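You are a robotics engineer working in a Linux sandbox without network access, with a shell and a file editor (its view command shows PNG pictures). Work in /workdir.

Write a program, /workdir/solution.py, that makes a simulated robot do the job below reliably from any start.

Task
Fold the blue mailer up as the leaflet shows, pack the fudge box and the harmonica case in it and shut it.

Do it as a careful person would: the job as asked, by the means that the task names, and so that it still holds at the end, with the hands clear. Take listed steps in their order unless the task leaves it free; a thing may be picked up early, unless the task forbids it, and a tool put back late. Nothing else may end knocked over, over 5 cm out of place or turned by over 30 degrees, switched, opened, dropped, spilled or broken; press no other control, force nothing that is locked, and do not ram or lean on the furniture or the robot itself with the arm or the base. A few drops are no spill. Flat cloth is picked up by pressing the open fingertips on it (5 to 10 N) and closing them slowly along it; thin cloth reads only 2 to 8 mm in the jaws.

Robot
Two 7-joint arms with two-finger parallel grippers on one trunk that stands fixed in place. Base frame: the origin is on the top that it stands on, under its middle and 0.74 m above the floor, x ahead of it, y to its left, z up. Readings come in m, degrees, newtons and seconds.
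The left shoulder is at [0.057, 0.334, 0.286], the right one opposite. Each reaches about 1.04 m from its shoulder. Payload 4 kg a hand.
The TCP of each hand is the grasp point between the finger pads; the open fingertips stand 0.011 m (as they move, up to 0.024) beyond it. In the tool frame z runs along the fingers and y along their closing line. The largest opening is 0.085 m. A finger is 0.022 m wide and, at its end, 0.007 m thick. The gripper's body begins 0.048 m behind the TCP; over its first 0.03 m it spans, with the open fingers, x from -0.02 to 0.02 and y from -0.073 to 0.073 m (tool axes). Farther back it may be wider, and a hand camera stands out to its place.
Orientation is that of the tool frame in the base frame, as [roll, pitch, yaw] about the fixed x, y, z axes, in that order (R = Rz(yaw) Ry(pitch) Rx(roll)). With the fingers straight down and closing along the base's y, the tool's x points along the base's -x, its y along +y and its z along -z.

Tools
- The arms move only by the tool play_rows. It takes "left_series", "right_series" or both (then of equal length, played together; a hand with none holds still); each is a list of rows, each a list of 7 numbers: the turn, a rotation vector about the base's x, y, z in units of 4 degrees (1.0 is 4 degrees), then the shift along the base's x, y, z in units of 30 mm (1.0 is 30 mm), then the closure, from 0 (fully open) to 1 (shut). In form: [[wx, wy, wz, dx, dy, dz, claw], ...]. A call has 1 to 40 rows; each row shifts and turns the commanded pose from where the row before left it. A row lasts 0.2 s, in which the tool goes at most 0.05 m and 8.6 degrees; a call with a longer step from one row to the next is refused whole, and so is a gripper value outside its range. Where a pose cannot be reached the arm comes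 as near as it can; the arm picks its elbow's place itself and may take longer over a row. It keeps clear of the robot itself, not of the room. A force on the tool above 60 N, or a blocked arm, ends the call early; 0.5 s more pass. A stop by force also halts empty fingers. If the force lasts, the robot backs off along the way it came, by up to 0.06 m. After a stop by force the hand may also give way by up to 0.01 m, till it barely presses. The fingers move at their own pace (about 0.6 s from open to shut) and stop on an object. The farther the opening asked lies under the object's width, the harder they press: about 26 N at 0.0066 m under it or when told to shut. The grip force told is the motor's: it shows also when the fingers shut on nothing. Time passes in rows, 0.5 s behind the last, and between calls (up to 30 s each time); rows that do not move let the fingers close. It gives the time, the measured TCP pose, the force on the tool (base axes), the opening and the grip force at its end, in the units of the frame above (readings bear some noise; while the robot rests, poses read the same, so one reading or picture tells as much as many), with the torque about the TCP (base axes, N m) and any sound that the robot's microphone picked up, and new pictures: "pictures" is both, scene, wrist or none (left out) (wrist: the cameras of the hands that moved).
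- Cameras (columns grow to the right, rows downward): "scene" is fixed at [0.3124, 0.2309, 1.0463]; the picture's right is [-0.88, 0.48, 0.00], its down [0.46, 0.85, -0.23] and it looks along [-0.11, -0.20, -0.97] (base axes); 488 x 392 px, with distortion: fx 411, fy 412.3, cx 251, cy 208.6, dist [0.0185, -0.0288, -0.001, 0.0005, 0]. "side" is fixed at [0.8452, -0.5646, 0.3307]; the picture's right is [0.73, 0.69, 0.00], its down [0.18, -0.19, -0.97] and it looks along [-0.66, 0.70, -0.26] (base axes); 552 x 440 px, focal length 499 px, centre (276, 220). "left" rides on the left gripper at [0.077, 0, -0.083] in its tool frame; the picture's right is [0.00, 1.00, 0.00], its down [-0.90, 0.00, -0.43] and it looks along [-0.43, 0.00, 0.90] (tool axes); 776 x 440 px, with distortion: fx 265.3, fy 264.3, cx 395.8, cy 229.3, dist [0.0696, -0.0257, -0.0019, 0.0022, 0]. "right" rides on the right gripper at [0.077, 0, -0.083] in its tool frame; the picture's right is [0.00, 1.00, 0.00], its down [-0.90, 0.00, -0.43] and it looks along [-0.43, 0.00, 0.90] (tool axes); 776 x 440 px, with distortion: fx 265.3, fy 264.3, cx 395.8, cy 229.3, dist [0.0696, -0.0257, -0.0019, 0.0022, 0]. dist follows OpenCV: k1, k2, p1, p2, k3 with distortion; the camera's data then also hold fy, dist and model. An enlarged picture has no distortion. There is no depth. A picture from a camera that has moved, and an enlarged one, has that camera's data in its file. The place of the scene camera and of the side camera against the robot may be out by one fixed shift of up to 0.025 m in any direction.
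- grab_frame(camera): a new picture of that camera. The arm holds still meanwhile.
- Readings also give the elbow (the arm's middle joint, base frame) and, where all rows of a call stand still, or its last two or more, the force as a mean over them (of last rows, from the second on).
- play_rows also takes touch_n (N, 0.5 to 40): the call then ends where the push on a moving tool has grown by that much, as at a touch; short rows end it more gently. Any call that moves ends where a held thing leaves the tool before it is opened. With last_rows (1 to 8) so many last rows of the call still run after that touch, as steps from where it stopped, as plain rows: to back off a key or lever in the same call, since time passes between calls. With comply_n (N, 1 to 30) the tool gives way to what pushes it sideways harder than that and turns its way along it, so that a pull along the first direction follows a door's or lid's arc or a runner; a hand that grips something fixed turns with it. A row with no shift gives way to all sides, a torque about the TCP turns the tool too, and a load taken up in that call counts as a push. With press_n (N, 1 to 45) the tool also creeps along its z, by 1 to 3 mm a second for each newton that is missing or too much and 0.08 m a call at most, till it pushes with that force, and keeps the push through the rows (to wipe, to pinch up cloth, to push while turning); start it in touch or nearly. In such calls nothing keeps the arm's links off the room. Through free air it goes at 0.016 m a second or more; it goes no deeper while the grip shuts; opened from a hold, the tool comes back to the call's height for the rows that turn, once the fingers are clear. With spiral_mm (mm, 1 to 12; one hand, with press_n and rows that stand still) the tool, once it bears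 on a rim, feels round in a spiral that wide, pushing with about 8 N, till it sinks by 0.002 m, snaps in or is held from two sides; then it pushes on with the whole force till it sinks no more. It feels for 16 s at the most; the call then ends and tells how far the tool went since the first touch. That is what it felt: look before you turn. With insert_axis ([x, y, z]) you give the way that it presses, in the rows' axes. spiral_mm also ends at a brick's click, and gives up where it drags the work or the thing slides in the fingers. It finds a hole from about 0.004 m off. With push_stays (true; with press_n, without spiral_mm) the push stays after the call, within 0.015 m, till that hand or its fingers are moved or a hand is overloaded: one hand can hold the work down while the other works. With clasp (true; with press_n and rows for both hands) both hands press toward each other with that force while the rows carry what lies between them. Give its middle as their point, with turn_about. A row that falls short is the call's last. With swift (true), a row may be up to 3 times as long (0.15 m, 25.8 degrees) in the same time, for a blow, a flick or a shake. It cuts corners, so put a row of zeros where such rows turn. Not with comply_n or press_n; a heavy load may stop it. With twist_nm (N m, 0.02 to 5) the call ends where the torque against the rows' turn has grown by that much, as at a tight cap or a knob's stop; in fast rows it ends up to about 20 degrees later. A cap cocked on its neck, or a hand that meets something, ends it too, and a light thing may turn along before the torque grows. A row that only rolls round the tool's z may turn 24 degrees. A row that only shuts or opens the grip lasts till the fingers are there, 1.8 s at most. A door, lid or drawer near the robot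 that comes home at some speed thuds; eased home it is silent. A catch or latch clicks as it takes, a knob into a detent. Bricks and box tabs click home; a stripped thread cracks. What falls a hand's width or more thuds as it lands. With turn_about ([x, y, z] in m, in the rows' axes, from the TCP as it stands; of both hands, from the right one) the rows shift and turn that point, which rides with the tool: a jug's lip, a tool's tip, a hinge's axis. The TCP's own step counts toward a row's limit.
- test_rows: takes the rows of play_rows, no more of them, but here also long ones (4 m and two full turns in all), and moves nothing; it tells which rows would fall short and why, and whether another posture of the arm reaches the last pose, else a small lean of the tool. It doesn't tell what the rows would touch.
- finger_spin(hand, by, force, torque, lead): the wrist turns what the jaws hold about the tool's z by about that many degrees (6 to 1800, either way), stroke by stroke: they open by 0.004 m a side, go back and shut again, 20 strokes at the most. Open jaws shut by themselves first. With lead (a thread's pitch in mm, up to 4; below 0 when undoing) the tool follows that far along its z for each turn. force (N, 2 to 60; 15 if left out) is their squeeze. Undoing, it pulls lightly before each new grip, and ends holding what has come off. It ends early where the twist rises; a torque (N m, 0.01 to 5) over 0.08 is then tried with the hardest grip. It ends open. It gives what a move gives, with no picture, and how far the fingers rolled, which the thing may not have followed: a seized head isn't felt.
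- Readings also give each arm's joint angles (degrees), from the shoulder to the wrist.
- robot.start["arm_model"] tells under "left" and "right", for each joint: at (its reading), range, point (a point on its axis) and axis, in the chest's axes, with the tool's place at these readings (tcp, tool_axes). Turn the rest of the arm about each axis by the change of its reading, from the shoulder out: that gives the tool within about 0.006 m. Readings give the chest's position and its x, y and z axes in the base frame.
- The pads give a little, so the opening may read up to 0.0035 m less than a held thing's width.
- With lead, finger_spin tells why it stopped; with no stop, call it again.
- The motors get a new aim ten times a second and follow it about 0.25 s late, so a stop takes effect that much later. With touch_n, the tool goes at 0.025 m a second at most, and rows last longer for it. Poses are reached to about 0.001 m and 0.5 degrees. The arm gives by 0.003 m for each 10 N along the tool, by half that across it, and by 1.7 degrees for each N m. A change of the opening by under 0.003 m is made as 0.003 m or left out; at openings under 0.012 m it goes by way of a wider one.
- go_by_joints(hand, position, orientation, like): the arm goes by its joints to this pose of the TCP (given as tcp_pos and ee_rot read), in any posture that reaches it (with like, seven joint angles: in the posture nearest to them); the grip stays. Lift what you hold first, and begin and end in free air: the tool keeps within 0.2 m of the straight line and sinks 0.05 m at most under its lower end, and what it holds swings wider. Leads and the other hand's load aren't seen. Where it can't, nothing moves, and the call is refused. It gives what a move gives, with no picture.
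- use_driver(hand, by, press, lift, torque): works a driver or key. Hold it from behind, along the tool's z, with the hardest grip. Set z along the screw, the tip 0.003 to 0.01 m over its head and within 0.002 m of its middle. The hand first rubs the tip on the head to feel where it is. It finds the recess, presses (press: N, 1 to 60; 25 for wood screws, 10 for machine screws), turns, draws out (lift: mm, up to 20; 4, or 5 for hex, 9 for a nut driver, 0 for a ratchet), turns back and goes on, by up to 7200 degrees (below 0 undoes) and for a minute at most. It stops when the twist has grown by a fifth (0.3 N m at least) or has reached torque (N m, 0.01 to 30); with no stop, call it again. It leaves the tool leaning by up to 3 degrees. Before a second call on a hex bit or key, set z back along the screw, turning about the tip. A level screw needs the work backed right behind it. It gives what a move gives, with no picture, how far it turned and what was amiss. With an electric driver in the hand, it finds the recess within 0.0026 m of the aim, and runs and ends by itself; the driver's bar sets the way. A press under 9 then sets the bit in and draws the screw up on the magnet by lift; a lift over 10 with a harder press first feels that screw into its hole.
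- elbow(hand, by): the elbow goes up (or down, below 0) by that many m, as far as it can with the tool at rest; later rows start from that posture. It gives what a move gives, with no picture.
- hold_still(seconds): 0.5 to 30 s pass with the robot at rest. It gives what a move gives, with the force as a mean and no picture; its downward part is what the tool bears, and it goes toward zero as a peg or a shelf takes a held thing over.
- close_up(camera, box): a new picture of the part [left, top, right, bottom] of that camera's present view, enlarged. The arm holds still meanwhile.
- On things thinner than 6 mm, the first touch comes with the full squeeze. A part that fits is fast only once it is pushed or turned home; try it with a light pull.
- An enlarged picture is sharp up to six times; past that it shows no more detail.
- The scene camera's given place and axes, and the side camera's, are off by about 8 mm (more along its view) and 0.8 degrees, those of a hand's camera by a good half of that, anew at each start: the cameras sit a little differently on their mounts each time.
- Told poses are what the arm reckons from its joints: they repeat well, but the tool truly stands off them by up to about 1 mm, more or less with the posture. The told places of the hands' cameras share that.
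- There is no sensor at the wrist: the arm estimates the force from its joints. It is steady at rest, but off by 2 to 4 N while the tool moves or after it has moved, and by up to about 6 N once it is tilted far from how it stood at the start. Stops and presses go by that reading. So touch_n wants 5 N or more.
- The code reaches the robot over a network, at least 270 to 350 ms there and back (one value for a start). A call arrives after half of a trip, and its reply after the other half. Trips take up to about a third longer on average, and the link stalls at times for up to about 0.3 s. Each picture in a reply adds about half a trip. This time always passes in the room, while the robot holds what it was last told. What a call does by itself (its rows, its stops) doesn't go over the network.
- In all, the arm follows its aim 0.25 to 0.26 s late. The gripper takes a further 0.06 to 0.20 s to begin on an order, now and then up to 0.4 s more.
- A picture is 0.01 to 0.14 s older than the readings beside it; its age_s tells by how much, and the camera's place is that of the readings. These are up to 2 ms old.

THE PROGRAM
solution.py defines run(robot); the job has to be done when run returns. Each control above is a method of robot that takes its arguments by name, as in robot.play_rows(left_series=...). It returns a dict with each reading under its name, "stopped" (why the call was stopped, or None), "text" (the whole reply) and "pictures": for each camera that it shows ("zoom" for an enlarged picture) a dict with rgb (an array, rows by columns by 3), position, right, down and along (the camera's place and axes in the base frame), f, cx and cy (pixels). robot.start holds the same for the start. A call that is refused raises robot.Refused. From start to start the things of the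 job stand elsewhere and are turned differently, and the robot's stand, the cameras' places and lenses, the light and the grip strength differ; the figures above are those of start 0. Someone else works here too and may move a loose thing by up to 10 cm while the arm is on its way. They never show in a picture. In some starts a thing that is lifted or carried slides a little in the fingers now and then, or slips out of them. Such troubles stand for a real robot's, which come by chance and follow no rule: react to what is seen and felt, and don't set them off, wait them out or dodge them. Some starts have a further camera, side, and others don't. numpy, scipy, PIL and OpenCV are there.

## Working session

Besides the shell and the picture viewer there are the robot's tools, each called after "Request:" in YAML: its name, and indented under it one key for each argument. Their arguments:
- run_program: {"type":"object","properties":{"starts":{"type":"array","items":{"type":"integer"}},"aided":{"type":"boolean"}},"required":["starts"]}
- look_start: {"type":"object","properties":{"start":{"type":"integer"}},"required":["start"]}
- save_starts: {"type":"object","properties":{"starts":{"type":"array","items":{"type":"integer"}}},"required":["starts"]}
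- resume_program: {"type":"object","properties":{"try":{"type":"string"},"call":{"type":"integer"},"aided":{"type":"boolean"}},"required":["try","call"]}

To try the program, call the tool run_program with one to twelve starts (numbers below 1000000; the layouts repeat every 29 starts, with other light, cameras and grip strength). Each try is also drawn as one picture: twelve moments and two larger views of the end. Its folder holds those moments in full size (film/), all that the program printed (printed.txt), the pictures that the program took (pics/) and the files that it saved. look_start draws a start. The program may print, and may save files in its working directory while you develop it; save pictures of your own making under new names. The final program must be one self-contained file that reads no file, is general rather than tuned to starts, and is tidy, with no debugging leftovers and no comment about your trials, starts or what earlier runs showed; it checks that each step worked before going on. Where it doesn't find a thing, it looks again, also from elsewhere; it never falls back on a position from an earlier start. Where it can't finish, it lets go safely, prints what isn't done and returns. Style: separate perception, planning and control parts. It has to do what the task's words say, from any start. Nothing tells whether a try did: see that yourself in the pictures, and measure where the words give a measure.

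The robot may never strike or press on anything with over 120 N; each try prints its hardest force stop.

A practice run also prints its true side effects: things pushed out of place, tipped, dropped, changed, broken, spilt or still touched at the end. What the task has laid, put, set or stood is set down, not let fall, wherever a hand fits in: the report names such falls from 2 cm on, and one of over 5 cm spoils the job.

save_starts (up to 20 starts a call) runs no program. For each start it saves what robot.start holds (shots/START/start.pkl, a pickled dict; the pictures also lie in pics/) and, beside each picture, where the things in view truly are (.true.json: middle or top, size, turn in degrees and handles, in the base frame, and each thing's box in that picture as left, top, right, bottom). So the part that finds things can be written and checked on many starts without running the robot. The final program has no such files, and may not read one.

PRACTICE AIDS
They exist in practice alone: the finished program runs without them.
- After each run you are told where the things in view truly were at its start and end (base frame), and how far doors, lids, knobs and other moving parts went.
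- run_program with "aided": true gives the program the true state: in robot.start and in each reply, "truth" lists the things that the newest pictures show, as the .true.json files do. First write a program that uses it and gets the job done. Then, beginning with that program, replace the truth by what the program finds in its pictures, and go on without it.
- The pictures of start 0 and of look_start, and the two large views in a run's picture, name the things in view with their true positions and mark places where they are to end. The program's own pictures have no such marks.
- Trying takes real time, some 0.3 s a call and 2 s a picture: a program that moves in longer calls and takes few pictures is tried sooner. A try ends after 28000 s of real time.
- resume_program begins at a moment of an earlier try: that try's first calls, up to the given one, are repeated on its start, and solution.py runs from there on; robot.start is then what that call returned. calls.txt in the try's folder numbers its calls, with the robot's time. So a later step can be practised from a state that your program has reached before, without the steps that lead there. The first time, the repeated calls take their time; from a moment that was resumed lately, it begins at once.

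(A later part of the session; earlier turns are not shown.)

Request:
run_program:
  starts: [87,88,90,92,94,96,99,101,102,104,107,110]
  aided: true

```text
start 87: the program ran to its end; ended at 702 s after 199 calls; force stops 0; side effects: none; picture: runs/061_start87/film.png
truly, at the start (base frame, m): blue mailer middle [0.236, 0.01, 0.002], turned 57.0 degrees; fudge box middle [0.219, -0.31, 0.011], turned -24.0 degrees; blue mailer inside top [0.232, 0.012, 0.003], turned 57.0 degrees; harmonica case middle [0.257, 0.391, 0.011], turned -53.0 degrees; blue mailer right inner wall middle [0.341, 0.171, 0.002], turned to 0.0 degrees (shut 90.0, open 0.0); blue mailer right wall top middle [0.321, 0.141, 0.002], turned to 0.0 degrees (shut 90.0, open 0.0); blue mailer front wall middle [0.308, -0.037, 0.002], turned to 0.0 degrees (shut 90.0, open 0.0); blue mailer left front ear middle [0.248, -0.128, 0.002], turned to -0.0 degrees (shut 90.0, open 0.0); blue mailer right outer wall middle [0.302, 0.111, 0.002], turned to -0.0 degrees (shut 90.0, open 0.0); blue mailer right front ear middle [0.366, 0.054, 0.002], turned to -0.0 degrees (shut 90.0, open 0.0); blue mailer right back ear middle [0.224, 0.147, 0.002], turned to 0.0 degrees (shut 90.0, open 0.0); blue mailer left outer wall middle [0.17, -0.092, 0.002], turned to -0.0 degrees (shut 90.0, open 0.0); blue mailer left wall top middle [0.15, -0.122, 0.002], turned to 0.0 degrees (shut 90.0, open 0.0); blue mailer left inner wall middle [0.131, -0.151, 0.002], turned to 0.0 degrees (shut 90.0, open 0.0)
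truly, at the end (base frame, m): blue mailer middle [0.263, 0.004, 0.002], turned 90.0 degrees; fudge box middle [0.267, 0.005, 0.014], turned 91.0 degrees; blue mailer inside top [0.259, 0.004, 0.003], turned 90.0 degrees; harmonica case middle [0.263, 0.003, 0.035], turned -89.0 degrees; blue mailer left wall top middle [0.263, -0.081, 0.067], turned to 86.8 degrees (shut 90.0, open 0.0); blue mailer right wall top middle [0.263, 0.089, 0.066], turned to 91.9 degrees (shut 90.0, open 0.0); blue mailer left front ear middle [0.293, -0.081, 0.033], turned to 89.5 degrees (shut 90.0, open 0.0); blue mailer right front ear middle [0.293, 0.089, 0.033], turned to 89.5 degrees (shut 90.0, open 0.0); blue mailer left outer wall middle [0.263, -0.084, 0.034], turned to 89.6 degrees (shut 90.0, open 0.0); blue mailer left lid wing middle [0.262, -0.069, 0.041], turned to 100.0 degrees (shut 90.0, open 0.0); blue mailer left inner wall middle [0.263, -0.077, 0.035], turned to 92.5 degrees (shut 90.0, open 0.0); blue mailer right outer wall middle [0.263, 0.093, 0.034], turned to 89.6 degrees (shut 90.0, open 0.0); blue mailer right lid wing middle [0.261, 0.077, 0.041], turned to 99.9 degrees (shut 90.0, open 0.0); blue mailer right inner wall middle [0.263, 0.086, 0.034], turned to 87.4 degrees (shut 90.0, open 0.0); blue mailer left back ear middle [0.233, -0.081, 0.032], turned to 89.5 degrees (shut 90.0, open 0.0); blue mailer right back ear middle [0.233, 0.089, 0.032], turned to 89.5 degrees (shut 90.0, open 0.0)
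truly, parts that move: blue mailer right inner wall turns from 90 (shut) to 0 (open) degrees: 0 at the start, 0 to 138.6 on the way, 87.4 at the end; blue mailer right wall top turns from 90 (shut) to 0 (open) degrees: 0 at the start, 0 to 94.8 on the way, 91.9 at the end; blue mailer front wall turns from 90 (shut) to 0 (open) degrees: 0 at the start, -7.1 to 142.8 on the way, 89.2 at the end; blue mailer left front ear turns from 90 (shut) to 0 (open) degrees: -0 at the start, -16.2 to 122.4 on the way, 89.5 at the end; blue mailer right outer wall turns from 90 (shut) to 0 (open) degrees: -0 at the start, -0.1 to 90.4 on the way, 89.6 at the end; blue mailer right front ear turns from 90 (shut) to 0 (open) degrees: -0 at the start, -16.2 to 123.4 on the way, 89.5 at the end; blue mailer right back ear turns from 90 (shut) to 0 (open) degrees: 0 at the start, -20.5 to 131.3 on the way, 89.5 at the end; blue mailer left outer wall turns from 90 (shut) to 0 (open) degrees: -0 at the start, -0.2 to 90.5 on the way, 89.6 at the end

start 88: the program ran to its end; ended at 794 s after 238 calls; force stops 0; side effects: none; picture: runs/061_start88/film.png
truly, at the start (base frame, m): blue mailer middle [0.2, 0.124, 0.002], turned 95.0 degrees; fudge box middle [0.138, -0.212, 0.011], turned -21.0 degrees; blue mailer inside top [0.196, 0.123, 0.003], turned 95.0 degrees; harmonica case middle [0.255, 0.435, 0.011], turned 45.0 degrees; blue mailer left front ear middle [0.294, 0.023, 0.002], turned to -0.0 degrees (shut 90.0, open 0.0); blue mailer front wall middle [0.285, 0.132, 0.002], turned to 0.0 degrees (shut 90.0, open 0.0); blue mailer left outer wall middle [0.211, 0.003, 0.002], turned to -0.0 degrees (shut 90.0, open 0.0); blue mailer left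 wall top middle [0.214, -0.032, 0.002], turned to 0.0 degrees (shut 90.0, open 0.0); blue mailer right front ear middle [0.274, 0.24, 0.002], turned to -0.0 degrees (shut 90.0, open 0.0); blue mailer left inner wall middle [0.217, -0.068, 0.002], turned to 0.0 degrees (shut 90.0, open 0.0); blue mailer left back ear middle [0.125, 0.008, 0.002], turned to 0.0 degrees (shut 90.0, open 0.0); blue mailer right outer wall middle [0.188, 0.244, 0.002], turned to -0.0 degrees (shut 90.0, open 0.0); blue mailer back wall middle [0.113, 0.116, 0.002], turned to -0.0 degrees (shut 90.0, open 0.0); blue mailer right wall top middle [0.185, 0.28, 0.002], turned to 0.0 degrees (shut 90.0, open 0.0); blue mailer right back ear middle [0.105, 0.224, 0.002], turned to 0.0 degrees (shut 90.0, open 0.0); blue mailer right inner wall middle [0.182, 0.315, 0.002], turned to 0.0 degrees (shut 90.0, open 0.0)
truly, at the end (base frame, m): blue mailer middle [0.26, 0.006, 0.002], turned 91.0 degrees; fudge box middle [0.262, 0.006, 0.014], turned 91.0 degrees; blue mailer inside top [0.256, 0.006, 0.003], turned 91.0 degrees; harmonica case middle [0.26, 0.006, 0.035], turned -89.0 degrees; blue mailer left wall top middle [0.261, -0.079, 0.067], turned to 88.8 degrees (shut 90.0, open 0.0); blue mailer right wall top middle [0.259, 0.091, 0.066], turned to 92.1 degrees (shut 90.0, open 0.0); blue mailer left front ear middle [0.292, -0.079, 0.033], turned to 89.5 degrees (shut 90.0, open 0.0); blue mailer right front ear middle [0.29, 0.092, 0.033], turned to 89.5 degrees (shut 90.0, open 0.0); blue mailer left outer wall middle [0.262, -0.082, 0.034], turned to 89.6 degrees (shut 90.0, open 0.0); blue mailer right outer wall middle [0.259, 0.095, 0.034], turned to 89.6 degrees (shut 90.0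, open 0.0); blue mailer left lid wing middle [0.26, -0.067, 0.041], turned to 99.9 degrees (shut 90.0, open 0.0); blue mailer right lid wing middle [0.259, 0.079, 0.041], turned to 99.9 degrees (shut 90.0, open 0.0); blue mailer left inner wall middle [0.261, -0.075, 0.035], turned to 90.6 degrees (shut 90.0, open 0.0); blue mailer right inner wall middle [0.26, 0.088, 0.034], turned to 87.3 degrees (shut 90.0, open 0.0); blue mailer left back ear middle [0.232, -0.079, 0.032], turned to 89.5 degrees (shut 90.0, open 0.0); blue mailer right back ear middle [0.23, 0.091, 0.032], turned to 89.5 degrees (shut 90.0, open 0.0)
truly, parts that move: blue mailer left front ear turns from 90 (shut) to 0 (open) degrees: -0 at the start, -17.7 to 120.6 on the way, 89.5 at the end; blue mailer front wall turns from 90 (shut) to 0 (open) degrees: 0 at the start, -7.3 to 143.4 on the way, 89.2 at the end; blue mailer left outer wall turns from 90 (shut) to 0 (open) degrees: -0 at the start, -0 to 90.4 on the way, 89.6 at the end; blue mailer left wall top turns from 90 (shut) to 0 (open) degrees: 0 at the start, -0.6 to 92.4 on the way, 88.8 at the end; blue mailer right front ear turns from 90 (shut) to 0 (open) degrees: -0 at the start, -17.7 to 120.7 on the way, 89.5 at the end; blue mailer left inner wall turns from 90 (shut) to 0 (open) degrees: 0 at the start, 0 to 137.2 on the way, 90.6 at the end; blue mailer left back ear turns from 90 (shut) to 0 (open) degrees: 0 at the start, -23.3 to 132.1 on the way, 89.5 at the end; blue mailer right outer wall turns from 90 (shut) to 0 (open) degrees: -0 at the start, -0.1 to 90.5 on the way, 89.6 at the end

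start 90: the program ran to its end; ended at 95 s after 30 calls; force stops 0; side effects: none; picture: runs/061_start90/film.png
truly, at the start (base frame, m): blue mailer middle [0.205, -0.025, 0.002], turned 116.0 degrees; fudge box middle [0.17, -0.403, 0.011], turned -115.0 degrees; blue mailer inside top [0.202, -0.027, 0.003], turned 116.0 degrees; harmonica case middle [0.196, 0.25, 0.011], turned -13.0 degrees; folded teal t-shirt middle [0.083, -0.705, 0.031], turned 91.0 degrees; blue mailer front wall middle [0.283, 0.013, 0.002], turned to 0.0 degrees (shut 90.0, open 0.0); peg middle [0.276, -0.82, 0.008], turned 168.0 degrees; peg middle [0.281, -0.75, 0.008], turned -175.0 degrees; blue mailer left front ear middle [0.329, -0.086, 0.002], turned to -0.0 degrees (shut 90.0, open 0.0); folded blue t-shirt middle [0.08, -0.709, 0.01], turned 89.0 degrees; peg middle [0.276, -0.69, 0.008], turned 178.0 degrees; blue mailer right front ear middle [0.234, 0.11, 0.002], turned to -0.0 degrees (shut 90.0, open 0.0); blue mailer left outer wall middle [0.258, -0.134, 0.002], turned to -0.0 degrees (shut 90.0, open 0.0); blue mailer left wall top middle [0.274, -0.166, 0.002], turned to 0.0 degrees (shut 90.0, open 0.0); blue mailer left inner wall middle [0.289, -0.198, 0.002], turned to 0.0 degrees (shut 90.0, open 0.0); blue mailer right outer wall middle [0.152, 0.084, 0.002], turned to -0.0 degrees (shut 90.0, open 0.0)
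truly, at the end (base frame, m): blue mailer middle [0.205, -0.025, 0.002], turned 116.0 degrees; fudge box middle [0.17, -0.403, 0.011], turned -115.0 degrees; blue mailer inside top [0.202, -0.027, 0.003], turned 116.0 degrees; harmonica case middle [0.099, 0.233, 0.011], turned -7.0 degrees; blue mailer right front ear middle [0.234, 0.11, 0.002], turned to -0.0 degrees (shut 90.0, open 0.0); blue mailer right inner wall middle [0.121, 0.148, 0.002], turned to 0.0 degrees (shut 90.0, open 0.0); blue mailer right wall top middle [0.137, 0.116, 0.002], turned to 0.0 degrees (shut 90.0, open 0.0); blue mailer right outer wall middle [0.152, 0.084, 0.002], turned to -0.0 degrees (shut 90.0, open 0.0); blue mailer front wall middle [0.283, 0.013, 0.002], turned to 0.0 degrees (shut 90.0, open 0.0); blue mailer right back ear middle [0.081, 0.036, 0.002], turned to 0.0 degrees (shut 90.0, open 0.0); blue mailer back wall middle [0.127, -0.063, 0.002], turned to -0.0 degrees (shut 90.0, open 0.0); blue mailer right lid wing middle [0.007, -0.009, 0.002], turned to 0.0 degrees (shut 90.0, open 0.0); blue mailer left front ear middle [0.329, -0.086, 0.002], turned to -0.0 degrees (shut 90.0, open 0.0); blue mailer left outer wall middle [0.258, -0.134, 0.002], turned to -0.0 degrees (shut 90.0, open 0.0); blue mailer lid middle [0.051, -0.1, 0.002], turned to -0.0 degrees (shut 90.0, open 0.0); blue mailer left back ear middle [0.176, -0.16, 0.002], turned to 0.0 degrees (shut 90.0, open 0.0)
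truly, parts that move: blue mailer front wall turns from 90 (shut) to 0 (open) degrees: 0 at the start, 0 to 0 on the way, 0 at the end; blue mailer left front ear turns from 90 (shut) to 0 (open) degrees: -0 at the start, -0 to -0 on the way, -0 at the end; blue mailer right front ear turns from 90 (shut) to 0 (open) degrees: -0 at the start, -0 to -0 on the way, -0 at the end; blue mailer left outer wall turns from 90 (shut) to 0 (open) degrees: -0 at the start, -0 to -0 on the way, -0 at the end; blue mailer left wall top turns from 90 (shut) to 0 (open) degrees: 0 at the start, 0 to 0 on the way, 0 at the end; blue mailer left inner wall turns from 90 (shut) to 0 (open) degrees: 0 at the start, 0 to 0 on the way, 0 at the end; blue mailer right outer wall turns from 90 (shut) to 0 (open) degrees: -0 at the start, -0 to -0 on the way, -0 at the end; blue mailer right wall top turns from 90 (shut) to 0 (open) degrees: 0 at the start, 0 to 0 on the way, 0 at the end

start 92: the program ran to its end; ended at 97 s after 31 calls; force stops 0; side effects: none; picture: runs/061_start92/film.png
truly, at the start (base frame, m): blue mailer middle [0.211, -0.019, 0.002], turned 114.0 degrees; fudge box middle [0.257, -0.307, 0.011], turned 29.0 degrees; blue mailer inside top [0.208, -0.02, 0.003], turned 114.0 degrees; harmonica case middle [0.288, 0.268, 0.011], turned 4.0 degrees; blue mailer front wall middle [0.29, 0.016, 0.002], turned to 0.0 degrees (shut 90.0, open 0.0); blue mailer right front ear middle [0.245, 0.115, 0.002], turned to -0.0 degrees (shut 90.0, open 0.0); blue mailer left inner wall middle [0.289, -0.194, 0.002], turned to 0.0 degrees (shut 90.0, open 0.0); blue mailer left front ear middle [0.333, -0.084, 0.002], turned to -0.0 degrees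 (shut 90.0, open 0.0); blue mailer left wall top middle [0.275, -0.162, 0.002], turned to 0.0 degrees (shut 90.0, open 0.0); blue mailer left outer wall middle [0.26, -0.129, 0.002], turned to -0.0 degrees (shut 90.0, open 0.0); blue mailer right outer wall middle [0.162, 0.092, 0.002], turned to -0.0 degrees (shut 90.0, open 0.0); blue mailer right wall top middle [0.148, 0.125, 0.002], turned to 0.0 degrees (shut 90.0, open 0.0); blue mailer right inner wall middle [0.134, 0.157, 0.002], turned to 0.0 degrees (shut 90.0, open 0.0); blue mailer left back ear middle [0.177, -0.153, 0.002], turned to 0.0 degrees (shut 90.0, open 0.0); blue mailer back wall middle [0.132, -0.054, 0.002], turned to -0.0 degrees (shut 90.0, open 0.0)
truly, at the end (base frame, m): blue mailer middle [0.211, -0.019, 0.002], turned 114.0 degrees; fudge box middle [0.257, -0.307, 0.011], turned 29.0 degrees; blue mailer inside top [0.208, -0.02, 0.003], turned 114.0 degrees; harmonica case middle [0.266, 0.354, 0.011], turned -8.0 degrees; blue mailer left outer wall middle [0.26, -0.129, 0.002], turned to -0.0 degrees (shut 90.0, open 0.0); blue mailer left wall top middle [0.275, -0.162, 0.002], turned to 0.0 degrees (shut 90.0, open 0.0); blue mailer left inner wall middle [0.289, -0.194, 0.002], turned to 0.0 degrees (shut 90.0, open 0.0); blue mailer left front ear middle [0.333, -0.084, 0.002], turned to -0.0 degrees (shut 90.0, open 0.0); blue mailer left back ear middle [0.177, -0.153, 0.002], turned to 0.0 degrees (shut 90.0, open 0.0); blue mailer front wall middle [0.29, 0.016, 0.002], turned to 0.0 degrees (shut 90.0, open 0.0); blue mailer back wall middle [0.132, -0.054, 0.002], turned to -0.0 degrees (shut 90.0, open 0.0); blue mailer left lid wing middle [0.095, -0.18, 0.002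], turned to 0.0 degrees (shut 90.0, open 0.0); blue mailer lid middle [0.054, -0.088, 0.002], turned to -0.0 degrees (shut 90.0, open 0.0); blue mailer right front ear middle [0.245, 0.115, 0.002], turned to -0.0 degrees (shut 90.0, open 0.0); blue mailer right inner wall middle [0.134, 0.157, 0.002], turned to 0.0 degrees (shut 90.0, open 0.0); blue mailer right outer wall middle [0.162, 0.092, 0.002], turned to -0.0 degrees (shut 90.0, open 0.0)
truly, parts that move: blue mailer front wall turns from 90 (shut) to 0 (open) degrees: 0 at the start, 0 to 0 on the way, 0 at the end; blue mailer right front ear turns from 90 (shut) to 0 (open) degrees: -0 at the start, -0 to -0 on the way, -0 at the end; blue mailer left inner wall turns from 90 (shut) to 0 (open) degrees: 0 at the start, 0 to 0 on the way, 0 at the end; blue mailer left front ear turns from 90 (shut) to 0 (open) degrees: -0 at the start, -0 to -0 on the way, -0 at the end; blue mailer left wall top turns from 90 (shut) to 0 (open) degrees: 0 at the start, 0 to 0 on the way, 0 at the end; blue mailer left outer wall turns from 90 (shut) to 0 (open) degrees: -0 at the start, -0 to -0 on the way, -0 at the end; blue mailer right outer wall turns from 90 (shut) to 0 (open) degrees: -0 at the start, -0 to -0 on the way, -0 at the end; blue mailer right wall top turns from 90 (shut) to 0 (open) degrees: 0 at the start, 0 to 0 on the way, 0 at the end

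start 94: the program ran to its end; ended at 695 s after 193 calls; force stops 0; side effects: none; picture: runs/061_start94/film.png
truly, at the start (base frame, m): blue mailer middle [0.237, 0.097, 0.002], turned 119.0 degrees; fudge box middle [0.227, -0.32, 0.011], turned 112.0 degrees; blue mailer inside top [0.233, 0.095, 0.003], turned 119.0 degrees; harmonica case middle [0.208, 0.441, 0.011], turned -16.0 degrees; blue mailer left front ear middle [0.364, 0.043, 0.002], turned to -0.0 degrees (shut 90.0, open 0.0); blue mailer left wall top middle [0.314, -0.04, 0.002], turned to 0.0 degrees (shut 90.0, open 0.0); blue mailer left outer wall middle [0.296, -0.009, 0.002], turned to -0.0 degrees (shut 90.0, open 0.0); blue mailer left inner wall middle [0.331, -0.071, 0.002], turned to 0.0 degrees (shut 90.0, open 0.0); blue mailer front wall middle [0.312, 0.139, 0.002], turned to 0.0 degrees (shut 90.0, open 0.0); blue mailer left back ear middle [0.216, -0.04, 0.002], turned to 0.0 degrees (shut 90.0, open 0.0); blue mailer back wall middle [0.161, 0.054, 0.002], turned to -0.0 degrees (shut 90.0, open 0.0); blue mailer left lid wing middle [0.137, -0.075, 0.002], turned to 0.0 degrees (shut 90.0, open 0.0); blue mailer right front ear middle [0.258, 0.233, 0.002], turned to -0.0 degrees (shut 90.0, open 0.0); blue mailer right outer wall middle [0.178, 0.202, 0.002], turned to -0.0 degrees (shut 90.0, open 0.0); blue mailer lid middle [0.087, 0.013, 0.002], turned to -0.0 degrees (shut 90.0, open 0.0); blue mailer right back ear middle [0.109, 0.15, 0.002], turned to 0.0 degrees (shut 90.0, open 0.0)
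truly, at the end (base frame, m): blue mailer middle [0.262, 0.008, 0.002], turned 90.0 degrees; fudge box middle [0.266, 0.008, 0.014], turned -90.0 degrees; blue mailer inside top [0.258, 0.008, 0.003], turned 90.0 degrees; harmonica case middle [0.262, 0.011, 0.035], turned -89.0 degrees; blue mailer left wall top middle [0.263, -0.077, 0.067], turned to 87.3 degrees (shut 90.0, open 0.0); blue mailer right wall top middle [0.261, 0.093, 0.066], turned to 91.6 degrees (shut 90.0, open 0.0); blue mailer left front ear middle [0.293, -0.077, 0.033], turned to 89.5 degrees (shut 90.0, open 0.0); blue mailer right front ear middle [0.292, 0.093, 0.033], turned to 89.5 degrees (shut 90.0, open 0.0); blue mailer left outer wall middle [0.263, -0.08, 0.034], turned to 89.6 degrees (shut 90.0, open 0.0); blue mailer left lid wing middle [0.261, -0.065, 0.041], turned to 100.0 degrees (shut 90.0, open 0.0); blue mailer right outer wall middle [0.261, 0.097, 0.034], turned to 89.6 degrees (shut 90.0, open 0.0); blue mailer left inner wall middle [0.263, -0.073, 0.035], turned to 92.0 degrees (shut 90.0, open 0.0); blue mailer right lid wing middle [0.26, 0.081, 0.041], turned to 100.0 degrees (shut 90.0, open 0.0); blue mailer right inner wall middle [0.261, 0.089, 0.034], turned to 87.8 degrees (shut 90.0, open 0.0); blue mailer left back ear middle [0.233, -0.077, 0.032], turned to 89.5 degrees (shut 90.0, open 0.0); blue mailer right back ear middle [0.232, 0.093, 0.032], turned to 89.5 degrees (shut 90.0, open 0.0)
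truly, parts that move: blue mailer left front ear turns from 90 (shut) to 0 (open) degrees: -0 at the start, -19 to 121.2 on the way, 89.5 at the end; blue mailer left wall top turns from 90 (shut) to 0 (open) degrees: 0 at the start, -0.5 to 91.3 on the way, 87.3 at the end; blue mailer left outer wall turns from 90 (shut) to 0 (open) degrees: -0 at the start, -0.2 to 90.4 on the way, 89.6 at the end; blue mailer left inner wall turns from 90 (shut) to 0 (open) degrees: 0 at the start, 0 to 138.5 on the way, 92 at the end; blue mailer front wall turns from 90 (shut) to 0 (open) degrees: 0 at the start, -7.4 to 144 on the way, 89.2 at the end; blue mailer left back ear turns from 90 (shut) to 0 (open) degrees: 0 at the start, -17.6 to 133 on the way, 89.5 at the end; blue mailer back wall turns from 90 (shut) to 0 (open) degrees: -0 at the start, -0 to 144.3 on the way, 91.1 at the end; blue mailer left lid wing turns from 90 (shut) to 0 (open) degrees: 0 at the start, 0 to 172 on the way, 100 at the end

start 96: the program ran to its end; ended at 715 s after 201 calls; force stops 0; side effects: none; picture: runs/061_start96/film.png
truly, at the start (base frame, m): blue mailer middle [0.223, 0.097, 0.002], turned 97.0 degrees; fudge box middle [0.072, -0.207, 0.011], turned -32.0 degrees; blue mailer inside top [0.219, 0.097, 0.003], turned 97.0 degrees; harmonica case middle [0.255, 0.404, 0.011], turned 96.0 degrees; blue mailer left front ear middle [0.321, -0.001, 0.002], turned to -0.0 degrees (shut 90.0, open 0.0); blue mailer front wall middle [0.309, 0.107, 0.002], turned to 0.0 degrees (shut 90.0, open 0.0); blue mailer left outer wall middle [0.237, -0.023, 0.002], turned to -0.0 degrees (shut 90.0, open 0.0); blue mailer left wall top middle [0.242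, -0.059, 0.002], turned to 0.0 degrees (shut 90.0, open 0.0); blue mailer right front ear middle [0.295, 0.215, 0.002], turned to -0.0 degrees (shut 90.0, open 0.0); blue mailer left inner wall middle [0.246, -0.094, 0.002], turned to 0.0 degrees (shut 90.0, open 0.0); blue mailer left back ear middle [0.151, -0.021, 0.002], turned to 0.0 degrees (shut 90.0, open 0.0); blue mailer right outer wall middle [0.21, 0.217, 0.002], turned to -0.0 degrees (shut 90.0, open 0.0); blue mailer back wall middle [0.137, 0.087, 0.002], turned to -0.0 degrees (shut 90.0, open 0.0); blue mailer right wall top middle [0.205, 0.253, 0.002], turned to 0.0 degrees (shut 90.0, open 0.0); blue mailer right back ear middle [0.126, 0.195, 0.002], turned to 0.0 degrees (shut 90.0, open 0.0); blue mailer right inner wall middle [0.201, 0.288, 0.002], turned to 0.0 degrees (shut 90.0, open 0.0)
truly, at the end (base frame, m): blue mailer middle [0.263, 0.006, 0.002], turned 92.0 degrees; fudge box middle [0.265, 0.006, 0.014], turned 91.0 degrees; blue mailer inside top [0.259, 0.006, 0.003], turned 92.0 degrees; harmonica case middle [0.261, 0.004, 0.035], turned -88.0 degrees; blue mailer left wall top middle [0.266, -0.079, 0.067], turned to 90.3 degrees (shut 90.0, open 0.0); blue mailer right wall top middle [0.26, 0.091, 0.066], turned to 91.7 degrees (shut 90.0, open 0.0); blue mailer left front ear middle [0.296, -0.078, 0.033], turned to 89.5 degrees (shut 90.0, open 0.0); blue mailer right front ear middle [0.291, 0.092, 0.033], turned to 89.5 degrees (shut 90.0, open 0.0); blue mailer left outer wall middle [0.266, -0.083, 0.034], turned to 89.6 degrees (shut 90.0, open 0.0); blue mailer right outer wall middle [0.26, 0.094, 0.034], turned to 89.6 degrees (shut 90.0, open 0.0); blue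 mailer left lid wing middle [0.264, -0.067, 0.041], turned to 99.8 degrees (shut 90.0, open 0.0); blue mailer left inner wall middle [0.266, -0.076, 0.035], turned to 89.0 degrees (shut 90.0, open 0.0); blue mailer right lid wing middle [0.259, 0.079, 0.041], turned to 99.9 degrees (shut 90.0, open 0.0); blue mailer right inner wall middle [0.26, 0.087, 0.034], turned to 87.6 degrees (shut 90.0, open 0.0); blue mailer left back ear middle [0.236, -0.08, 0.032], turned to 89.5 degrees (shut 90.0, open 0.0); blue mailer right back ear middle [0.231, 0.09, 0.032], turned to 89.5 degrees (shut 90.0, open 0.0)
truly, parts that move: blue mailer left front ear turns from 90 (shut) to 0 (open) degrees: -0 at the start, -18.6 to 120.4 on the way, 89.5 at the end; blue mailer front wall turns from 90 (shut) to 0 (open) degrees: 0 at the start, -6.8 to 143.8 on the way, 89.2 at the end; blue mailer left outer wall turns from 90 (shut) to 0 (open) degrees: -0 at the start, -0.1 to 90.4 on the way, 89.6 at the end; blue mailer left wall top turns from 90 (shut) to 0 (open) degrees: 0 at the start, -0.4 to 94.2 on the way, 90.3 at the end; blue mailer right front ear turns from 90 (shut) to 0 (open) degrees: -0 at the start, -18.6 to 117.1 on the way, 89.5 at the end; blue mailer left inner wall turns from 90 (shut) to 0 (open) degrees: 0 at the start, 0 to 139 on the way, 89 at the end; blue mailer left back ear turns from 90 (shut) to 0 (open) degrees: 0 at the start, -21 to 131.8 on the way, 89.5 at the end; blue mailer right outer wall turns from 90 (shut) to 0 (open) degrees: -0 at the start, -0.1 to 90.5 on the way, 89.6 at the end

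start 99: the program ran to its end; ended at 686 s after 191 calls; force stops 0; side effects: none; picture: runs/061_start99/film.png
truly, at the start (base frame, m): blue mailer middle [0.217, -0.021, 0.002], turned 88.0 degrees; fudge box middle [0.185, -0.354, 0.011], turned 39.0 degrees; blue mailer inside top [0.213, -0.021, 0.003], turned 88.0 degrees; harmonica case middle [0.286, 0.326, 0.011], turned 147.0 degrees; blue mailer right front ear middle [0.305, 0.085, 0.002], turned to -0.0 degrees (shut 90.0, open 0.0); blue mailer left front ear middle [0.299, -0.132, 0.002], turned to -0.0 degrees (shut 90.0, open 0.0); blue mailer right inner wall middle [0.223, 0.171, 0.002], turned to 0.0 degrees (shut 90.0, open 0.0); blue mailer left inner wall middle [0.212, -0.213, 0.002], turned to 0.0 degrees (shut 90.0, open 0.0); blue mailer right wall top middle [0.222, 0.136, 0.002], turned to 0.0 degrees (shut 90.0, open 0.0); blue mailer left wall top middle [0.213, -0.178, 0.002], turned to 0.0 degrees (shut 90.0, open 0.0); blue mailer right outer wall middle [0.221, 0.1, 0.002], turned to -0.0 degrees (shut 90.0, open 0.0); blue mailer left outer wall middle [0.214, -0.142, 0.002], turned to -0.0 degrees (shut 90.0, open 0.0); blue mailer front wall middle [0.303, -0.023, 0.002], turned to 0.0 degrees (shut 90.0, open 0.0)
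truly, at the end (base frame, m): blue mailer middle [0.262, 0.007, 0.002], turned 91.0 degrees; fudge box middle [0.265, 0.008, 0.014], turned 91.0 degrees; blue mailer inside top [0.258, 0.007, 0.003], turned 91.0 degrees; harmonica case middle [0.262, 0.007, 0.035], turned 90.0 degrees; blue mailer left wall top middle [0.263, -0.078, 0.067], turned to 86.5 degrees (shut 90.0, open 0.0); blue mailer right wall top middle [0.261, 0.093, 0.066], turned to 92.0 degrees (shut 90.0, open 0.0); blue mailer right front ear middle [0.292, 0.093, 0.033], turned to 89.5 degrees (shut 90.0, open 0.0); blue mailer left front ear middle [0.294, -0.077, 0.033], turned to 89.5 degrees (shut 90.0, open 0.0); blue mailer left outer wall middle [0.263, -0.081, 0.034], turned to 89.6 degrees (shut 90.0, open 0.0); blue mailer right outer wall middle [0.261, 0.096, 0.034], turned to 89.6 degrees (shut 90.0, open 0.0); blue mailer left inner wall middle [0.263, -0.074, 0.035], turned to 92.8 degrees (shut 90.0, open 0.0); blue mailer left lid wing middle [0.261, -0.066, 0.041], turned to 100.0 degrees (shut 90.0, open 0.0); blue mailer right lid wing middle [0.26, 0.08, 0.041], turned to 99.8 degrees (shut 90.0, open 0.0); blue mailer right inner wall middle [0.261, 0.089, 0.034], turned to 87.4 degrees (shut 90.0, open 0.0); blue mailer left back ear middle [0.234, -0.078, 0.032], turned to 89.5 degrees (shut 90.0, open 0.0); blue mailer right back ear middle [0.232, 0.092, 0.032], turned to 89.5 degrees (shut 90.0, open 0.0)
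truly, parts that move: blue mailer right front ear turns from 90 (shut) to 0 (open) degrees: -0 at the start, -16 to 123.4 on the way, 89.5 at the end; blue mailer left front ear turns from 90 (shut) to 0 (open) degrees: -0 at the start, -16 to 121.6 on the way, 89.5 at the end; blue mailer right inner wall turns from 90 (shut) to 0 (open) degrees: 0 at the start, 0 to 139.2 on the way, 87.4 at the end; blue mailer left inner wall turns from 90 (shut) to 0 (open) degrees: 0 at the start, 0 to 138.8 on the way, 92.8 at the end; blue mailer right wall top turns from 90 (shut) to 0 (open) degrees: 0 at the start, 0 to 94.9 on the way, 92 at the end; blue mailer left wall top turns from 90 (shut) to 0 (open) degrees: 0 at the start, -0.5 to 90 on the way, 86.5 at the end; blue mailer right outer wall turns from 90 (shut) to 0 (open) degrees: -0 at the start, -0.1 to 90.5 on the way, 89.6 at the end; blue mailer left outer wall turns from 90 (shut) to 0 (open) degrees: -0 at the start, -0.4 to 90.4 on the way, 89.6 at the end

start 101: the program ran to its end; ended at 238 s after 73 calls; force stops 1, the hardest at 67 N; side effects: none; picture: runs/061_start101/film.png
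truly, at the start (base frame, m): blue mailer middle [0.26, -0.041, 0.002], turned 75.0 degrees; fudge box middle [0.268, -0.342, 0.011], turned -63.0 degrees; blue mailer inside top [0.256, -0.04, 0.003], turned 75.0 degrees; harmonica case middle [0.229, 0.325, 0.011], turned 113.0 degrees; blue mailer right front ear middle [0.371, 0.042, 0.002], turned to -0.0 degrees (shut 90.0, open 0.0); blue mailer right inner wall middle [0.31, 0.145, 0.002], turned to 0.0 degrees (shut 90.0, open 0.0); blue mailer right wall top middle [0.301, 0.111, 0.002], turned to 0.0 degrees (shut 90.0, open 0.0); blue mailer right outer wall middle [0.292, 0.076, 0.002], turned to -0.0 degrees (shut 90.0, open 0.0); blue mailer left front ear middle [0.314, -0.168, 0.002], turned to -0.0 degrees (shut 90.0, open 0.0); blue mailer front wall middle [0.343, -0.063, 0.002], turned to 0.0 degrees (shut 90.0, open 0.0); blue mailer right back ear middle [0.206, 0.086, 0.002], turned to 0.0 degrees (shut 90.0, open 0.0); blue mailer left inner wall middle [0.211, -0.226, 0.002], turned to 0.0 degrees (shut 90.0, open 0.0); blue mailer left wall top middle [0.22, -0.192, 0.002], turned to 0.0 degrees (shut 90.0, open 0.0); blue mailer left outer wall middle [0.229, -0.158, 0.002], turned to -0.0 degrees (shut 90.0, open 0.0); blue mailer back wall middle [0.176, -0.018, 0.002], turned to -0.0 degrees (shut 90.0, open 0.0)
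truly, at the end (base frame, m): blue mailer middle [0.269, 0.009, 0.002], turned 93.0 degrees; fudge box middle [0.268, -0.342, 0.011], turned -63.0 degrees; blue mailer inside top [0.265, 0.008, 0.003], turned 93.0 degrees; harmonica case middle [0.229, 0.325, 0.011], turned 113.0 degrees; blue mailer left lid wing middle [0.117, -0.099, 0.059], turned to 0.8 degrees (shut 90.0, open 0.0); blue mailer left front ear middle [0.346, -0.097, 0.027], turned to -0.1 degrees (shut 90.0, open 0.0); blue mailer right front ear middle [0.336, 0.121, 0.027], turned to 0.0 degrees (shut 90.0, open 0.0); blue mailer left back ear middle [0.193, -0.104, 0.017], turned to 0.9 degrees (shut 90.0, open 0.0); blue mailer right lid wing middle [0.108, 0.102, 0.059], turned to 0.1 degrees (shut 90.0, open 0.0); blue mailer left wall top middle [0.276, -0.148, 0.002], turned to -0.5 degrees (shut 90.0, open 0.0); blue mailer left outer wall middle [0.274, -0.112, 0.002], turned to 0.0 degrees (shut 90.0, open 0.0); blue mailer left inner wall middle [0.278, -0.183, 0.002], turned to 0.5 degrees (shut 90.0, open 0.0); blue mailer right back ear middle [0.183, 0.114, 0.017], turned to 0.1 degrees (shut 90.0, open 0.0); blue mailer right outer wall middle [0.263, 0.13, 0.002], turned to 0.1 degrees (shut 90.0, open 0.0); blue mailer right wall top middle [0.262, 0.165, 0.002], turned to 0.3 degrees (shut 90.0, open 0.0); blue mailer lid middle [0.112, 0.002, 0.059], turned to -1.1 degrees (shut 90.0, open 0.0)
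truly, parts that move: blue mailer right front ear turns from 90 (shut) to 0 (open) degrees: -0 at the start, -0 to 0.1 on the way, 0 at the end; blue mailer right inner wall turns from 90 (shut) to 0 (open) degrees: 0 at the start, 0 to 0 on the way, -0 at the end; blue mailer right wall top turns from 90 (shut) to 0 (open) degrees: 0 at the start, 0 to 0.3 on the way, 0.3 at the end; blue mailer right outer wall turns from 90 (shut) to 0 (open) degrees: -0 at the start, -0 to 0.5 on the way, 0.1 at the end; blue mailer left front ear turns from 90 (shut) to 0 (open) degrees: -0 at the start, -0.1 to 0.1 on the way, -0.1 at the end; blue mailer front wall turns from 90 (shut) to 0 (open) degrees: 0 at the start, 0 to 81.9 on the way, 54.5 at the end; blue mailer right back ear turns from 90 (shut) to 0 (open) degrees: 0 at the start, 0 to 0.1 on the way, 0.1 at the end; blue mailer left inner wall turns from 90 (shut) to 0 (open) degrees: 0 at the start, 0 to 0.7 on the way, 0.5 at the end

start 102: the program ran to its end; ended at 795 s after 235 calls; force stops 0; side effects: none; picture: runs/061_start102/film.png
truly, at the start (base frame, m): blue mailer middle [0.167, -0.112, 0.002], turned 81.0 degrees; fudge box middle [0.181, -0.385, 0.011], turned -15.0 degrees; blue mailer inside top [0.163, -0.111, 0.003], turned 81.0 degrees; harmonica case middle [0.008, 0.172, 0.011], turned 94.0 degrees; peg middle [0.226, -0.69, 0.008], turned 178.0 degrees; peg middle [0.231, -0.75, 0.008], turned -175.0 degrees; blue mailer right front ear middle [0.268, -0.017, 0.002], turned to -0.0 degrees (shut 90.0, open 0.0); blue mailer front wall middle [0.252, -0.125, 0.002], turned to 0.0 degrees (shut 90.0, open 0.0)
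truly, at the end (base frame, m): blue mailer middle [0.261, 0.008, 0.002], turned 89.0 degrees; fudge box middle [0.265, 0.008, 0.014], turned 88.0 degrees; blue mailer inside top [0.257, 0.008, 0.003], turned 89.0 degrees; harmonica case middle [0.26, 0.009, 0.035], turned 89.0 degrees; blue mailer left wall top middle [0.26, -0.077, 0.067], turned to 90.9 degrees (shut 90.0, open 0.0); blue mailer right wall top middle [0.263, 0.093, 0.066], turned to 91.8 degrees (shut 90.0, open 0.0); blue mailer left front ear middle [0.29, -0.078, 0.033], turned to 89.5 degrees (shut 90.0, open 0.0); blue mailer right front ear middle [0.293, 0.093, 0.033], turned to 89.5 degrees (shut 90.0, open 0.0); blue mailer left outer wall middle [0.26, -0.08, 0.034], turned to 89.6 degrees (shut 90.0, open 0.0); blue mailer right outer wall middle [0.263, 0.097, 0.034], turned to 89.6 degrees (shut 90.0, open 0.0); blue mailer left lid wing middle [0.259, -0.065, 0.041], turned to 99.7 degrees (shut 90.0, open 0.0); blue mailer left inner wall middle [0.26, -0.073, 0.034], turned to 88.5 degrees (shut 90.0, open 0.0); blue mailer right lid wing middle [0.261, 0.081, 0.041], turned to 99.9 degrees (shut 90.0, open 0.0); blue mailer right inner wall middle [0.263, 0.089, 0.034], turned to 87.5 degrees (shut 90.0, open 0.0); blue mailer left back ear middle [0.23, -0.076, 0.032], turned to 89.5 degrees (shut 90.0, open 0.0); blue mailer right back ear middle [0.233, 0.094, 0.032], turned to 89.5 degrees (shut 90.0, open 0.0)
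truly, parts that move: blue mailer right front ear turns from 90 (shut) to 0 (open) degrees: -0 at the start, -19.7 to 123.8 on the way, 89.5 at the end; blue mailer front wall turns from 90 (shut) to 0 (open) degrees: 0 at the start, -6.9 to 144.3 on the way, 89.2 at the end; blue mailer right inner wall turns from 90 (shut) to 0 (open) degrees: 0 at the start, 0 to 139.2 on the way, 87.5 at the end; blue mailer right wall top turns from 90 (shut) to 0 (open) degrees: 0 at the start, 0 to 94.8 on the way, 91.8 at the end; blue mailer right outer wall turns from 90 (shut) to 0 (open) degrees: -0 at the start, -0.1 to 90.4 on the way, 89.6 at the end; blue mailer right back ear turns from 90 (shut) to 0 (open) degrees: 0 at the start, -19.3 to 135.9 on the way, 89.5 at the end; blue mailer left front ear turns from 90 (shut) to 0 (open) degrees: -0 at the start, -19.7 to 121.8 on the way, 89.5 at the end; blue mailer left outer wall turns from 90 (shut) to 0 (open) degrees: -0 at the start, -0.2 to 90.4 on the way, 89.6 at the end

start 104: the program ran to its end; ended at 737 s after 211 calls; force stops 0; side effects: none; picture: runs/061_start104/film.png
truly, at the start (base frame, m): blue mailer middle [0.214, -0.032, 0.002], turned 101.0 degrees; fudge box middle [0.225, -0.379, 0.011], turned -129.0 degrees; blue mailer inside top [0.21, -0.033, 0.003], turned 101.0 degrees; harmonica case middle [0.254, 0.284, 0.011], turned -138.0 degrees; blue mailer right front ear middle [0.277, 0.091, 0.002], turned to -0.0 degrees (shut 90.0, open 0.0); blue mailer front wall middle [0.299, -0.016, 0.002], turned to 0.0 degrees (shut 90.0, open 0.0); blue mailer right outer wall middle [0.191, 0.087, 0.002], turned to -0.0 degrees (shut 90.0, open 0.0); blue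 mailer right wall top middle [0.184, 0.122, 0.002], turned to 0.0 degrees (shut 90.0, open 0.0); blue mailer right inner wall middle [0.178, 0.156, 0.002], turned to 0.0 degrees (shut 90.0, open 0.0); blue mailer left front ear middle [0.318, -0.123, 0.002], turned to -0.0 degrees (shut 90.0, open 0.0); blue mailer left inner wall middle [0.251, -0.221, 0.002], turned to 0.0 degrees (shut 90.0, open 0.0); blue mailer left wall top middle [0.244, -0.186, 0.002], turned to 0.0 degrees (shut 90.0, open 0.0); blue mailer left outer wall middle [0.237, -0.151, 0.002], turned to -0.0 degrees (shut 90.0, open 0.0); blue mailer right back ear middle [0.11, 0.058, 0.002], turned to 0.0 degrees (shut 90.0, open 0.0); blue mailer back wall middle [0.129, -0.049, 0.002], turned to -0.0 degrees (shut 90.0, open 0.0)
truly, at the end (base frame, m): blue mailer middle [0.265, 0.005, 0.002], turned 89.0 degrees; fudge box middle [0.269, 0.005, 0.014], turned -91.0 degrees; blue mailer inside top [0.261, 0.005, 0.003], turned 89.0 degrees; harmonica case middle [0.263, 0.007, 0.035], turned 88.0 degrees; blue mailer left wall top middle [0.263, -0.081, 0.067], turned to 87.2 degrees (shut 90.0, open 0.0); blue mailer right wall top middle [0.267, 0.09, 0.066], turned to 91.9 degrees (shut 90.0, open 0.0); blue mailer left front ear middle [0.293, -0.081, 0.033], turned to 89.5 degrees (shut 90.0, open 0.0); blue mailer right front ear middle [0.297, 0.089, 0.033], turned to 89.5 degrees (shut 90.0, open 0.0); blue mailer left outer wall middle [0.263, -0.084, 0.034], turned to 89.6 degrees (shut 90.0, open 0.0); blue mailer left lid wing middle [0.262, -0.068, 0.041], turned to 99.9 degrees (shut 90.0, open 0.0); blue mailer left inner wall middle [0.263, -0.077, 0.035], turned to 92.1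 degrees (shut 90.0, open 0.0); blue mailer right outer wall middle [0.267, 0.093, 0.034], turned to 89.6 degrees (shut 90.0, open 0.0); blue mailer right lid wing middle [0.265, 0.077, 0.041], turned to 99.9 degrees (shut 90.0, open 0.0); blue mailer right inner wall middle [0.267, 0.086, 0.034], turned to 87.5 degrees (shut 90.0, open 0.0); blue mailer left back ear middle [0.233, -0.08, 0.032], turned to 89.5 degrees (shut 90.0, open 0.0); blue mailer right back ear middle [0.237, 0.09, 0.032], turned to 89.5 degrees (shut 90.0, open 0.0)
truly, parts that move: blue mailer right front ear turns from 90 (shut) to 0 (open) degrees: -0 at the start, -17 to 124.9 on the way, 89.5 at the end; blue mailer front wall turns from 90 (shut) to 0 (open) degrees: 0 at the start, -6.8 to 143.1 on the way, 89.2 at the end; blue mailer right outer wall turns from 90 (shut) to 0 (open) degrees: -0 at the start, -0.1 to 90.5 on the way, 89.6 at the end; blue mailer right wall top turns from 90 (shut) to 0 (open) degrees: 0 at the start, 0 to 94.9 on the way, 91.9 at the end; blue mailer right inner wall turns from 90 (shut) to 0 (open) degrees: 0 at the start, 0 to 139.3 on the way, 87.5 at the end; blue mailer left front ear turns from 90 (shut) to 0 (open) degrees: -0 at the start, -17 to 122 on the way, 89.5 at the end; blue mailer left inner wall turns from 90 (shut) to 0 (open) degrees: 0 at the start, 0 to 138.7 on the way, 92.1 at the end; blue mailer left wall top turns from 90 (shut) to 0 (open) degrees: 0 at the start, -0.4 to 91.3 on the way, 87.2 at the end

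start 107: the program ran to its end; ended at 684 s after 193 calls; force stops 0; side effects: none; picture: runs/061_start107/film.png
truly, at the start (base frame, m): blue mailer middle [0.24, -0.023, 0.002], turned 116.0 degrees; fudge box middle [0.219, -0.389, 0.011], turned 14.0 degrees; blue mailer inside top [0.237, -0.024, 0.003], turned 116.0 degrees; harmonica case middle [0.191, 0.364, 0.011], turned 167.0 degrees; blue mailer left inner wall middle [0.324, -0.195, 0.002], turned to 0.0 degrees (shut 90.0, open 0.0); blue mailer left wall top middle [0.309, -0.164, 0.002], turned to 0.0 degrees (shut 90.0, open 0.0); blue mailer left front ear middle [0.364, -0.083, 0.002], turned to -0.0 degrees (shut 90.0, open 0.0); blue mailer left outer wall middle [0.293, -0.131, 0.002], turned to -0.0 degrees (shut 90.0, open 0.0); blue mailer right front ear middle [0.269, 0.112, 0.002], turned to -0.0 degrees (shut 90.0, open 0.0); blue mailer front wall middle [0.318, 0.015, 0.002], turned to 0.0 degrees (shut 90.0, open 0.0); blue mailer left back ear middle [0.211, -0.158, 0.002], turned to 0.0 degrees (shut 90.0, open 0.0); blue mailer right outer wall middle [0.187, 0.086, 0.002], turned to -0.0 degrees (shut 90.0, open 0.0); blue mailer right wall top middle [0.172, 0.118, 0.002], turned to 0.0 degrees (shut 90.0, open 0.0); blue mailer right inner wall middle [0.156, 0.15, 0.002], turned to 0.0 degrees (shut 90.0, open 0.0); blue mailer left lid wing middle [0.13, -0.188, 0.002], turned to 0.0 degrees (shut 90.0, open 0.0); blue mailer back wall middle [0.162, -0.06, 0.002], turned to -0.0 degrees (shut 90.0, open 0.0)
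truly, at the end (base frame, m): blue mailer middle [0.263, 0.004, 0.002], turned 89.0 degrees; fudge box middle [0.267, 0.005, 0.014], turned 89.0 degrees; blue mailer inside top [0.259, 0.004, 0.003], turned 89.0 degrees; harmonica case middle [0.261, 0.004, 0.035], turned 89.0 degrees; blue mailer left wall top middle [0.261, -0.081, 0.067], turned to 89.8 degrees (shut 90.0, open 0.0); blue mailer right wall top middle [0.265, 0.09, 0.066], turned to 91.9 degrees (shut 90.0, open 0.0); blue mailer left front ear middle [0.292, -0.081, 0.033], turned to 89.5 degrees (shut 90.0, open 0.0); blue mailer right front ear middle [0.295, 0.089, 0.033], turned to 89.5 degrees (shut 90.0, open 0.0); blue mailer left outer wall middle [0.261, -0.084, 0.034], turned to 89.6 degrees (shut 90.0, open 0.0); blue mailer right outer wall middle [0.265, 0.093, 0.034], turned to 89.6 degrees (shut 90.0, open 0.0); blue mailer left lid wing middle [0.26, -0.068, 0.041], turned to 100.0 degrees (shut 90.0, open 0.0); blue mailer left inner wall middle [0.261, -0.077, 0.035], turned to 89.6 degrees (shut 90.0, open 0.0); blue mailer right lid wing middle [0.263, 0.077, 0.041], turned to 99.9 degrees (shut 90.0, open 0.0); blue mailer right inner wall middle [0.264, 0.086, 0.034], turned to 87.5 degrees (shut 90.0, open 0.0); blue mailer left back ear middle [0.232, -0.08, 0.032], turned to 89.5 degrees (shut 90.0, open 0.0); blue mailer right back ear middle [0.235, 0.09, 0.032], turned to 89.5 degrees (shut 90.0, open 0.0)
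truly, parts that move: blue mailer left inner wall turns from 90 (shut) to 0 (open) degrees: 0 at the start, 0 to 138.8 on the way, 89.6 at the end; blue mailer left wall top turns from 90 (shut) to 0 (open) degrees: 0 at the start, -0.5 to 93.2 on the way, 89.8 at the end; blue mailer left front ear turns from 90 (shut) to 0 (open) degrees: -0 at the start, -17.2 to 121.1 on the way, 89.5 at the end; blue mailer left outer wall turns from 90 (shut) to 0 (open) degrees: -0 at the start, -0.2 to 90.4 on the way, 89.6 at the end; blue mailer right front ear turns from 90 (shut) to 0 (open) degrees: -0 at the start, -17.2 to 127.1 on the way, 89.5 at the end; blue mailer front wall turns from 90 (shut) to 0 (open) degrees: 0 at the start, -6.8 to 143.2 on the way, 89.2 at the end; blue mailer left back ear turns from 90 (shut) to 0 (open) degrees: 0 at the start, -18.2 to 130.6 on the way, 89.5 at the end; blue mailer right outer wall turns from 90 (shut) to 0 (open) degrees: -0 at the start, -0 to 90.4 on the way, 89.6 at the end

start 110: the program ran to its end; ended at 750 s after 217 calls; force stops 0; side effects: none; picture: runs/061_start110/film.png
truly, at the start (base frame, m): blue mailer middle [0.239, 0.071, 0.002], turned 63.0 degrees; fudge box middle [0.18, -0.206, 0.011], turned 165.0 degrees; blue mailer inside top [0.235, 0.072, 0.003], turned 63.0 degrees; harmonica case middle [0.285, 0.414, 0.011], turned 97.0 degrees; blue mailer front wall middle [0.315, 0.031, 0.002], turned to 0.0 degrees (shut 90.0, open 0.0); blue mailer left front ear middle [0.265, -0.065, 0.002], turned to -0.0 degrees (shut 90.0, open 0.0); blue mailer right front ear middle [0.364, 0.129, 0.002], turned to -0.0 degrees (shut 90.0, open 0.0); blue mailer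 right inner wall middle [0.326, 0.241, 0.002], turned to 0.0 degrees (shut 90.0, open 0.0); blue mailer left outer wall middle [0.183, -0.037, 0.002], turned to -0.0 degrees (shut 90.0, open 0.0); blue mailer right wall top middle [0.31, 0.21, 0.002], turned to 0.0 degrees (shut 90.0, open 0.0); blue mailer right outer wall middle [0.294, 0.178, 0.002], turned to -0.0 degrees (shut 90.0, open 0.0); blue mailer left wall top middle [0.167, -0.069, 0.002], turned to 0.0 degrees (shut 90.0, open 0.0); blue mailer left inner wall middle [0.151, -0.1, 0.002], turned to 0.0 degrees (shut 90.0, open 0.0); blue mailer right back ear middle [0.212, 0.206, 0.002], turned to 0.0 degrees (shut 90.0, open 0.0); blue mailer back wall middle [0.161, 0.11, 0.002], turned to -0.0 degrees (shut 90.0, open 0.0); blue mailer left back ear middle [0.113, 0.013, 0.002], turned to 0.0 degrees (shut 90.0, open 0.0)
truly, at the end (base frame, m): blue mailer middle [0.265, 0.003, 0.002], turned 93.0 degrees; fudge box middle [0.267, 0.004, 0.014], turned -88.0 degrees; blue mailer inside top [0.261, 0.003, 0.003], turned 93.0 degrees; harmonica case middle [0.265, 0.008, 0.035], turned -88.0 degrees; blue mailer left wall top middle [0.269, -0.082, 0.067], turned to 85.5 degrees (shut 90.0, open 0.0); blue mailer right wall top middle [0.261, 0.088, 0.066], turned to 91.8 degrees (shut 90.0, open 0.0); blue mailer left front ear middle [0.299, -0.081, 0.033], turned to 89.5 degrees (shut 90.0, open 0.0); blue mailer right front ear middle [0.292, 0.089, 0.033], turned to 89.5 degrees (shut 90.0, open 0.0); blue mailer left outer wall middle [0.269, -0.085, 0.034], turned to 89.6 degrees (shut 90.0, open 0.0); blue mailer left inner wall middle [0.269, -0.078, 0.035], turned to 93.9 degrees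 (shut 90.0, open 0.0); blue mailer left lid wing middle [0.267, -0.07, 0.041], turned to 100.1 degrees (shut 90.0, open 0.0); blue mailer right outer wall middle [0.261, 0.091, 0.034], turned to 89.6 degrees (shut 90.0, open 0.0); blue mailer right lid wing middle [0.261, 0.076, 0.041], turned to 99.9 degrees (shut 90.0, open 0.0); blue mailer right inner wall middle [0.262, 0.084, 0.034], turned to 87.5 degrees (shut 90.0, open 0.0); blue mailer left back ear middle [0.239, -0.083, 0.032], turned to 89.5 degrees (shut 90.0, open 0.0); blue mailer right back ear middle [0.232, 0.087, 0.032], turned to 89.5 degrees (shut 90.0, open 0.0)
truly, parts that move: blue mailer front wall turns from 90 (shut) to 0 (open) degrees: 0 at the start, -7.7 to 143.4 on the way, 89.3 at the end; blue mailer left front ear turns from 90 (shut) to 0 (open) degrees: -0 at the start, -17.6 to 118.5 on the way, 89.5 at the end; blue mailer right front ear turns from 90 (shut) to 0 (open) degrees: -0 at the start, -17.6 to 120.2 on the way, 89.5 at the end; blue mailer right inner wall turns from 90 (shut) to 0 (open) degrees: 0 at the start, 0 to 139.5 on the way, 87.5 at the end; blue mailer left outer wall turns from 90 (shut) to 0 (open) degrees: -0 at the start, -0 to 90.4 on the way, 89.6 at the end; blue mailer right wall top turns from 90 (shut) to 0 (open) degrees: 0 at the start, 0 to 94.9 on the way, 91.8 at the end; blue mailer right outer wall turns from 90 (shut) to 0 (open) degrees: -0 at the start, -0.2 to 90.5 on the way, 89.6 at the end; blue mailer left wall top turns from 90 (shut) to 0 (open) degrees: 0 at the start, -0.5 to 88.9 on the way, 85.5 at the end
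```

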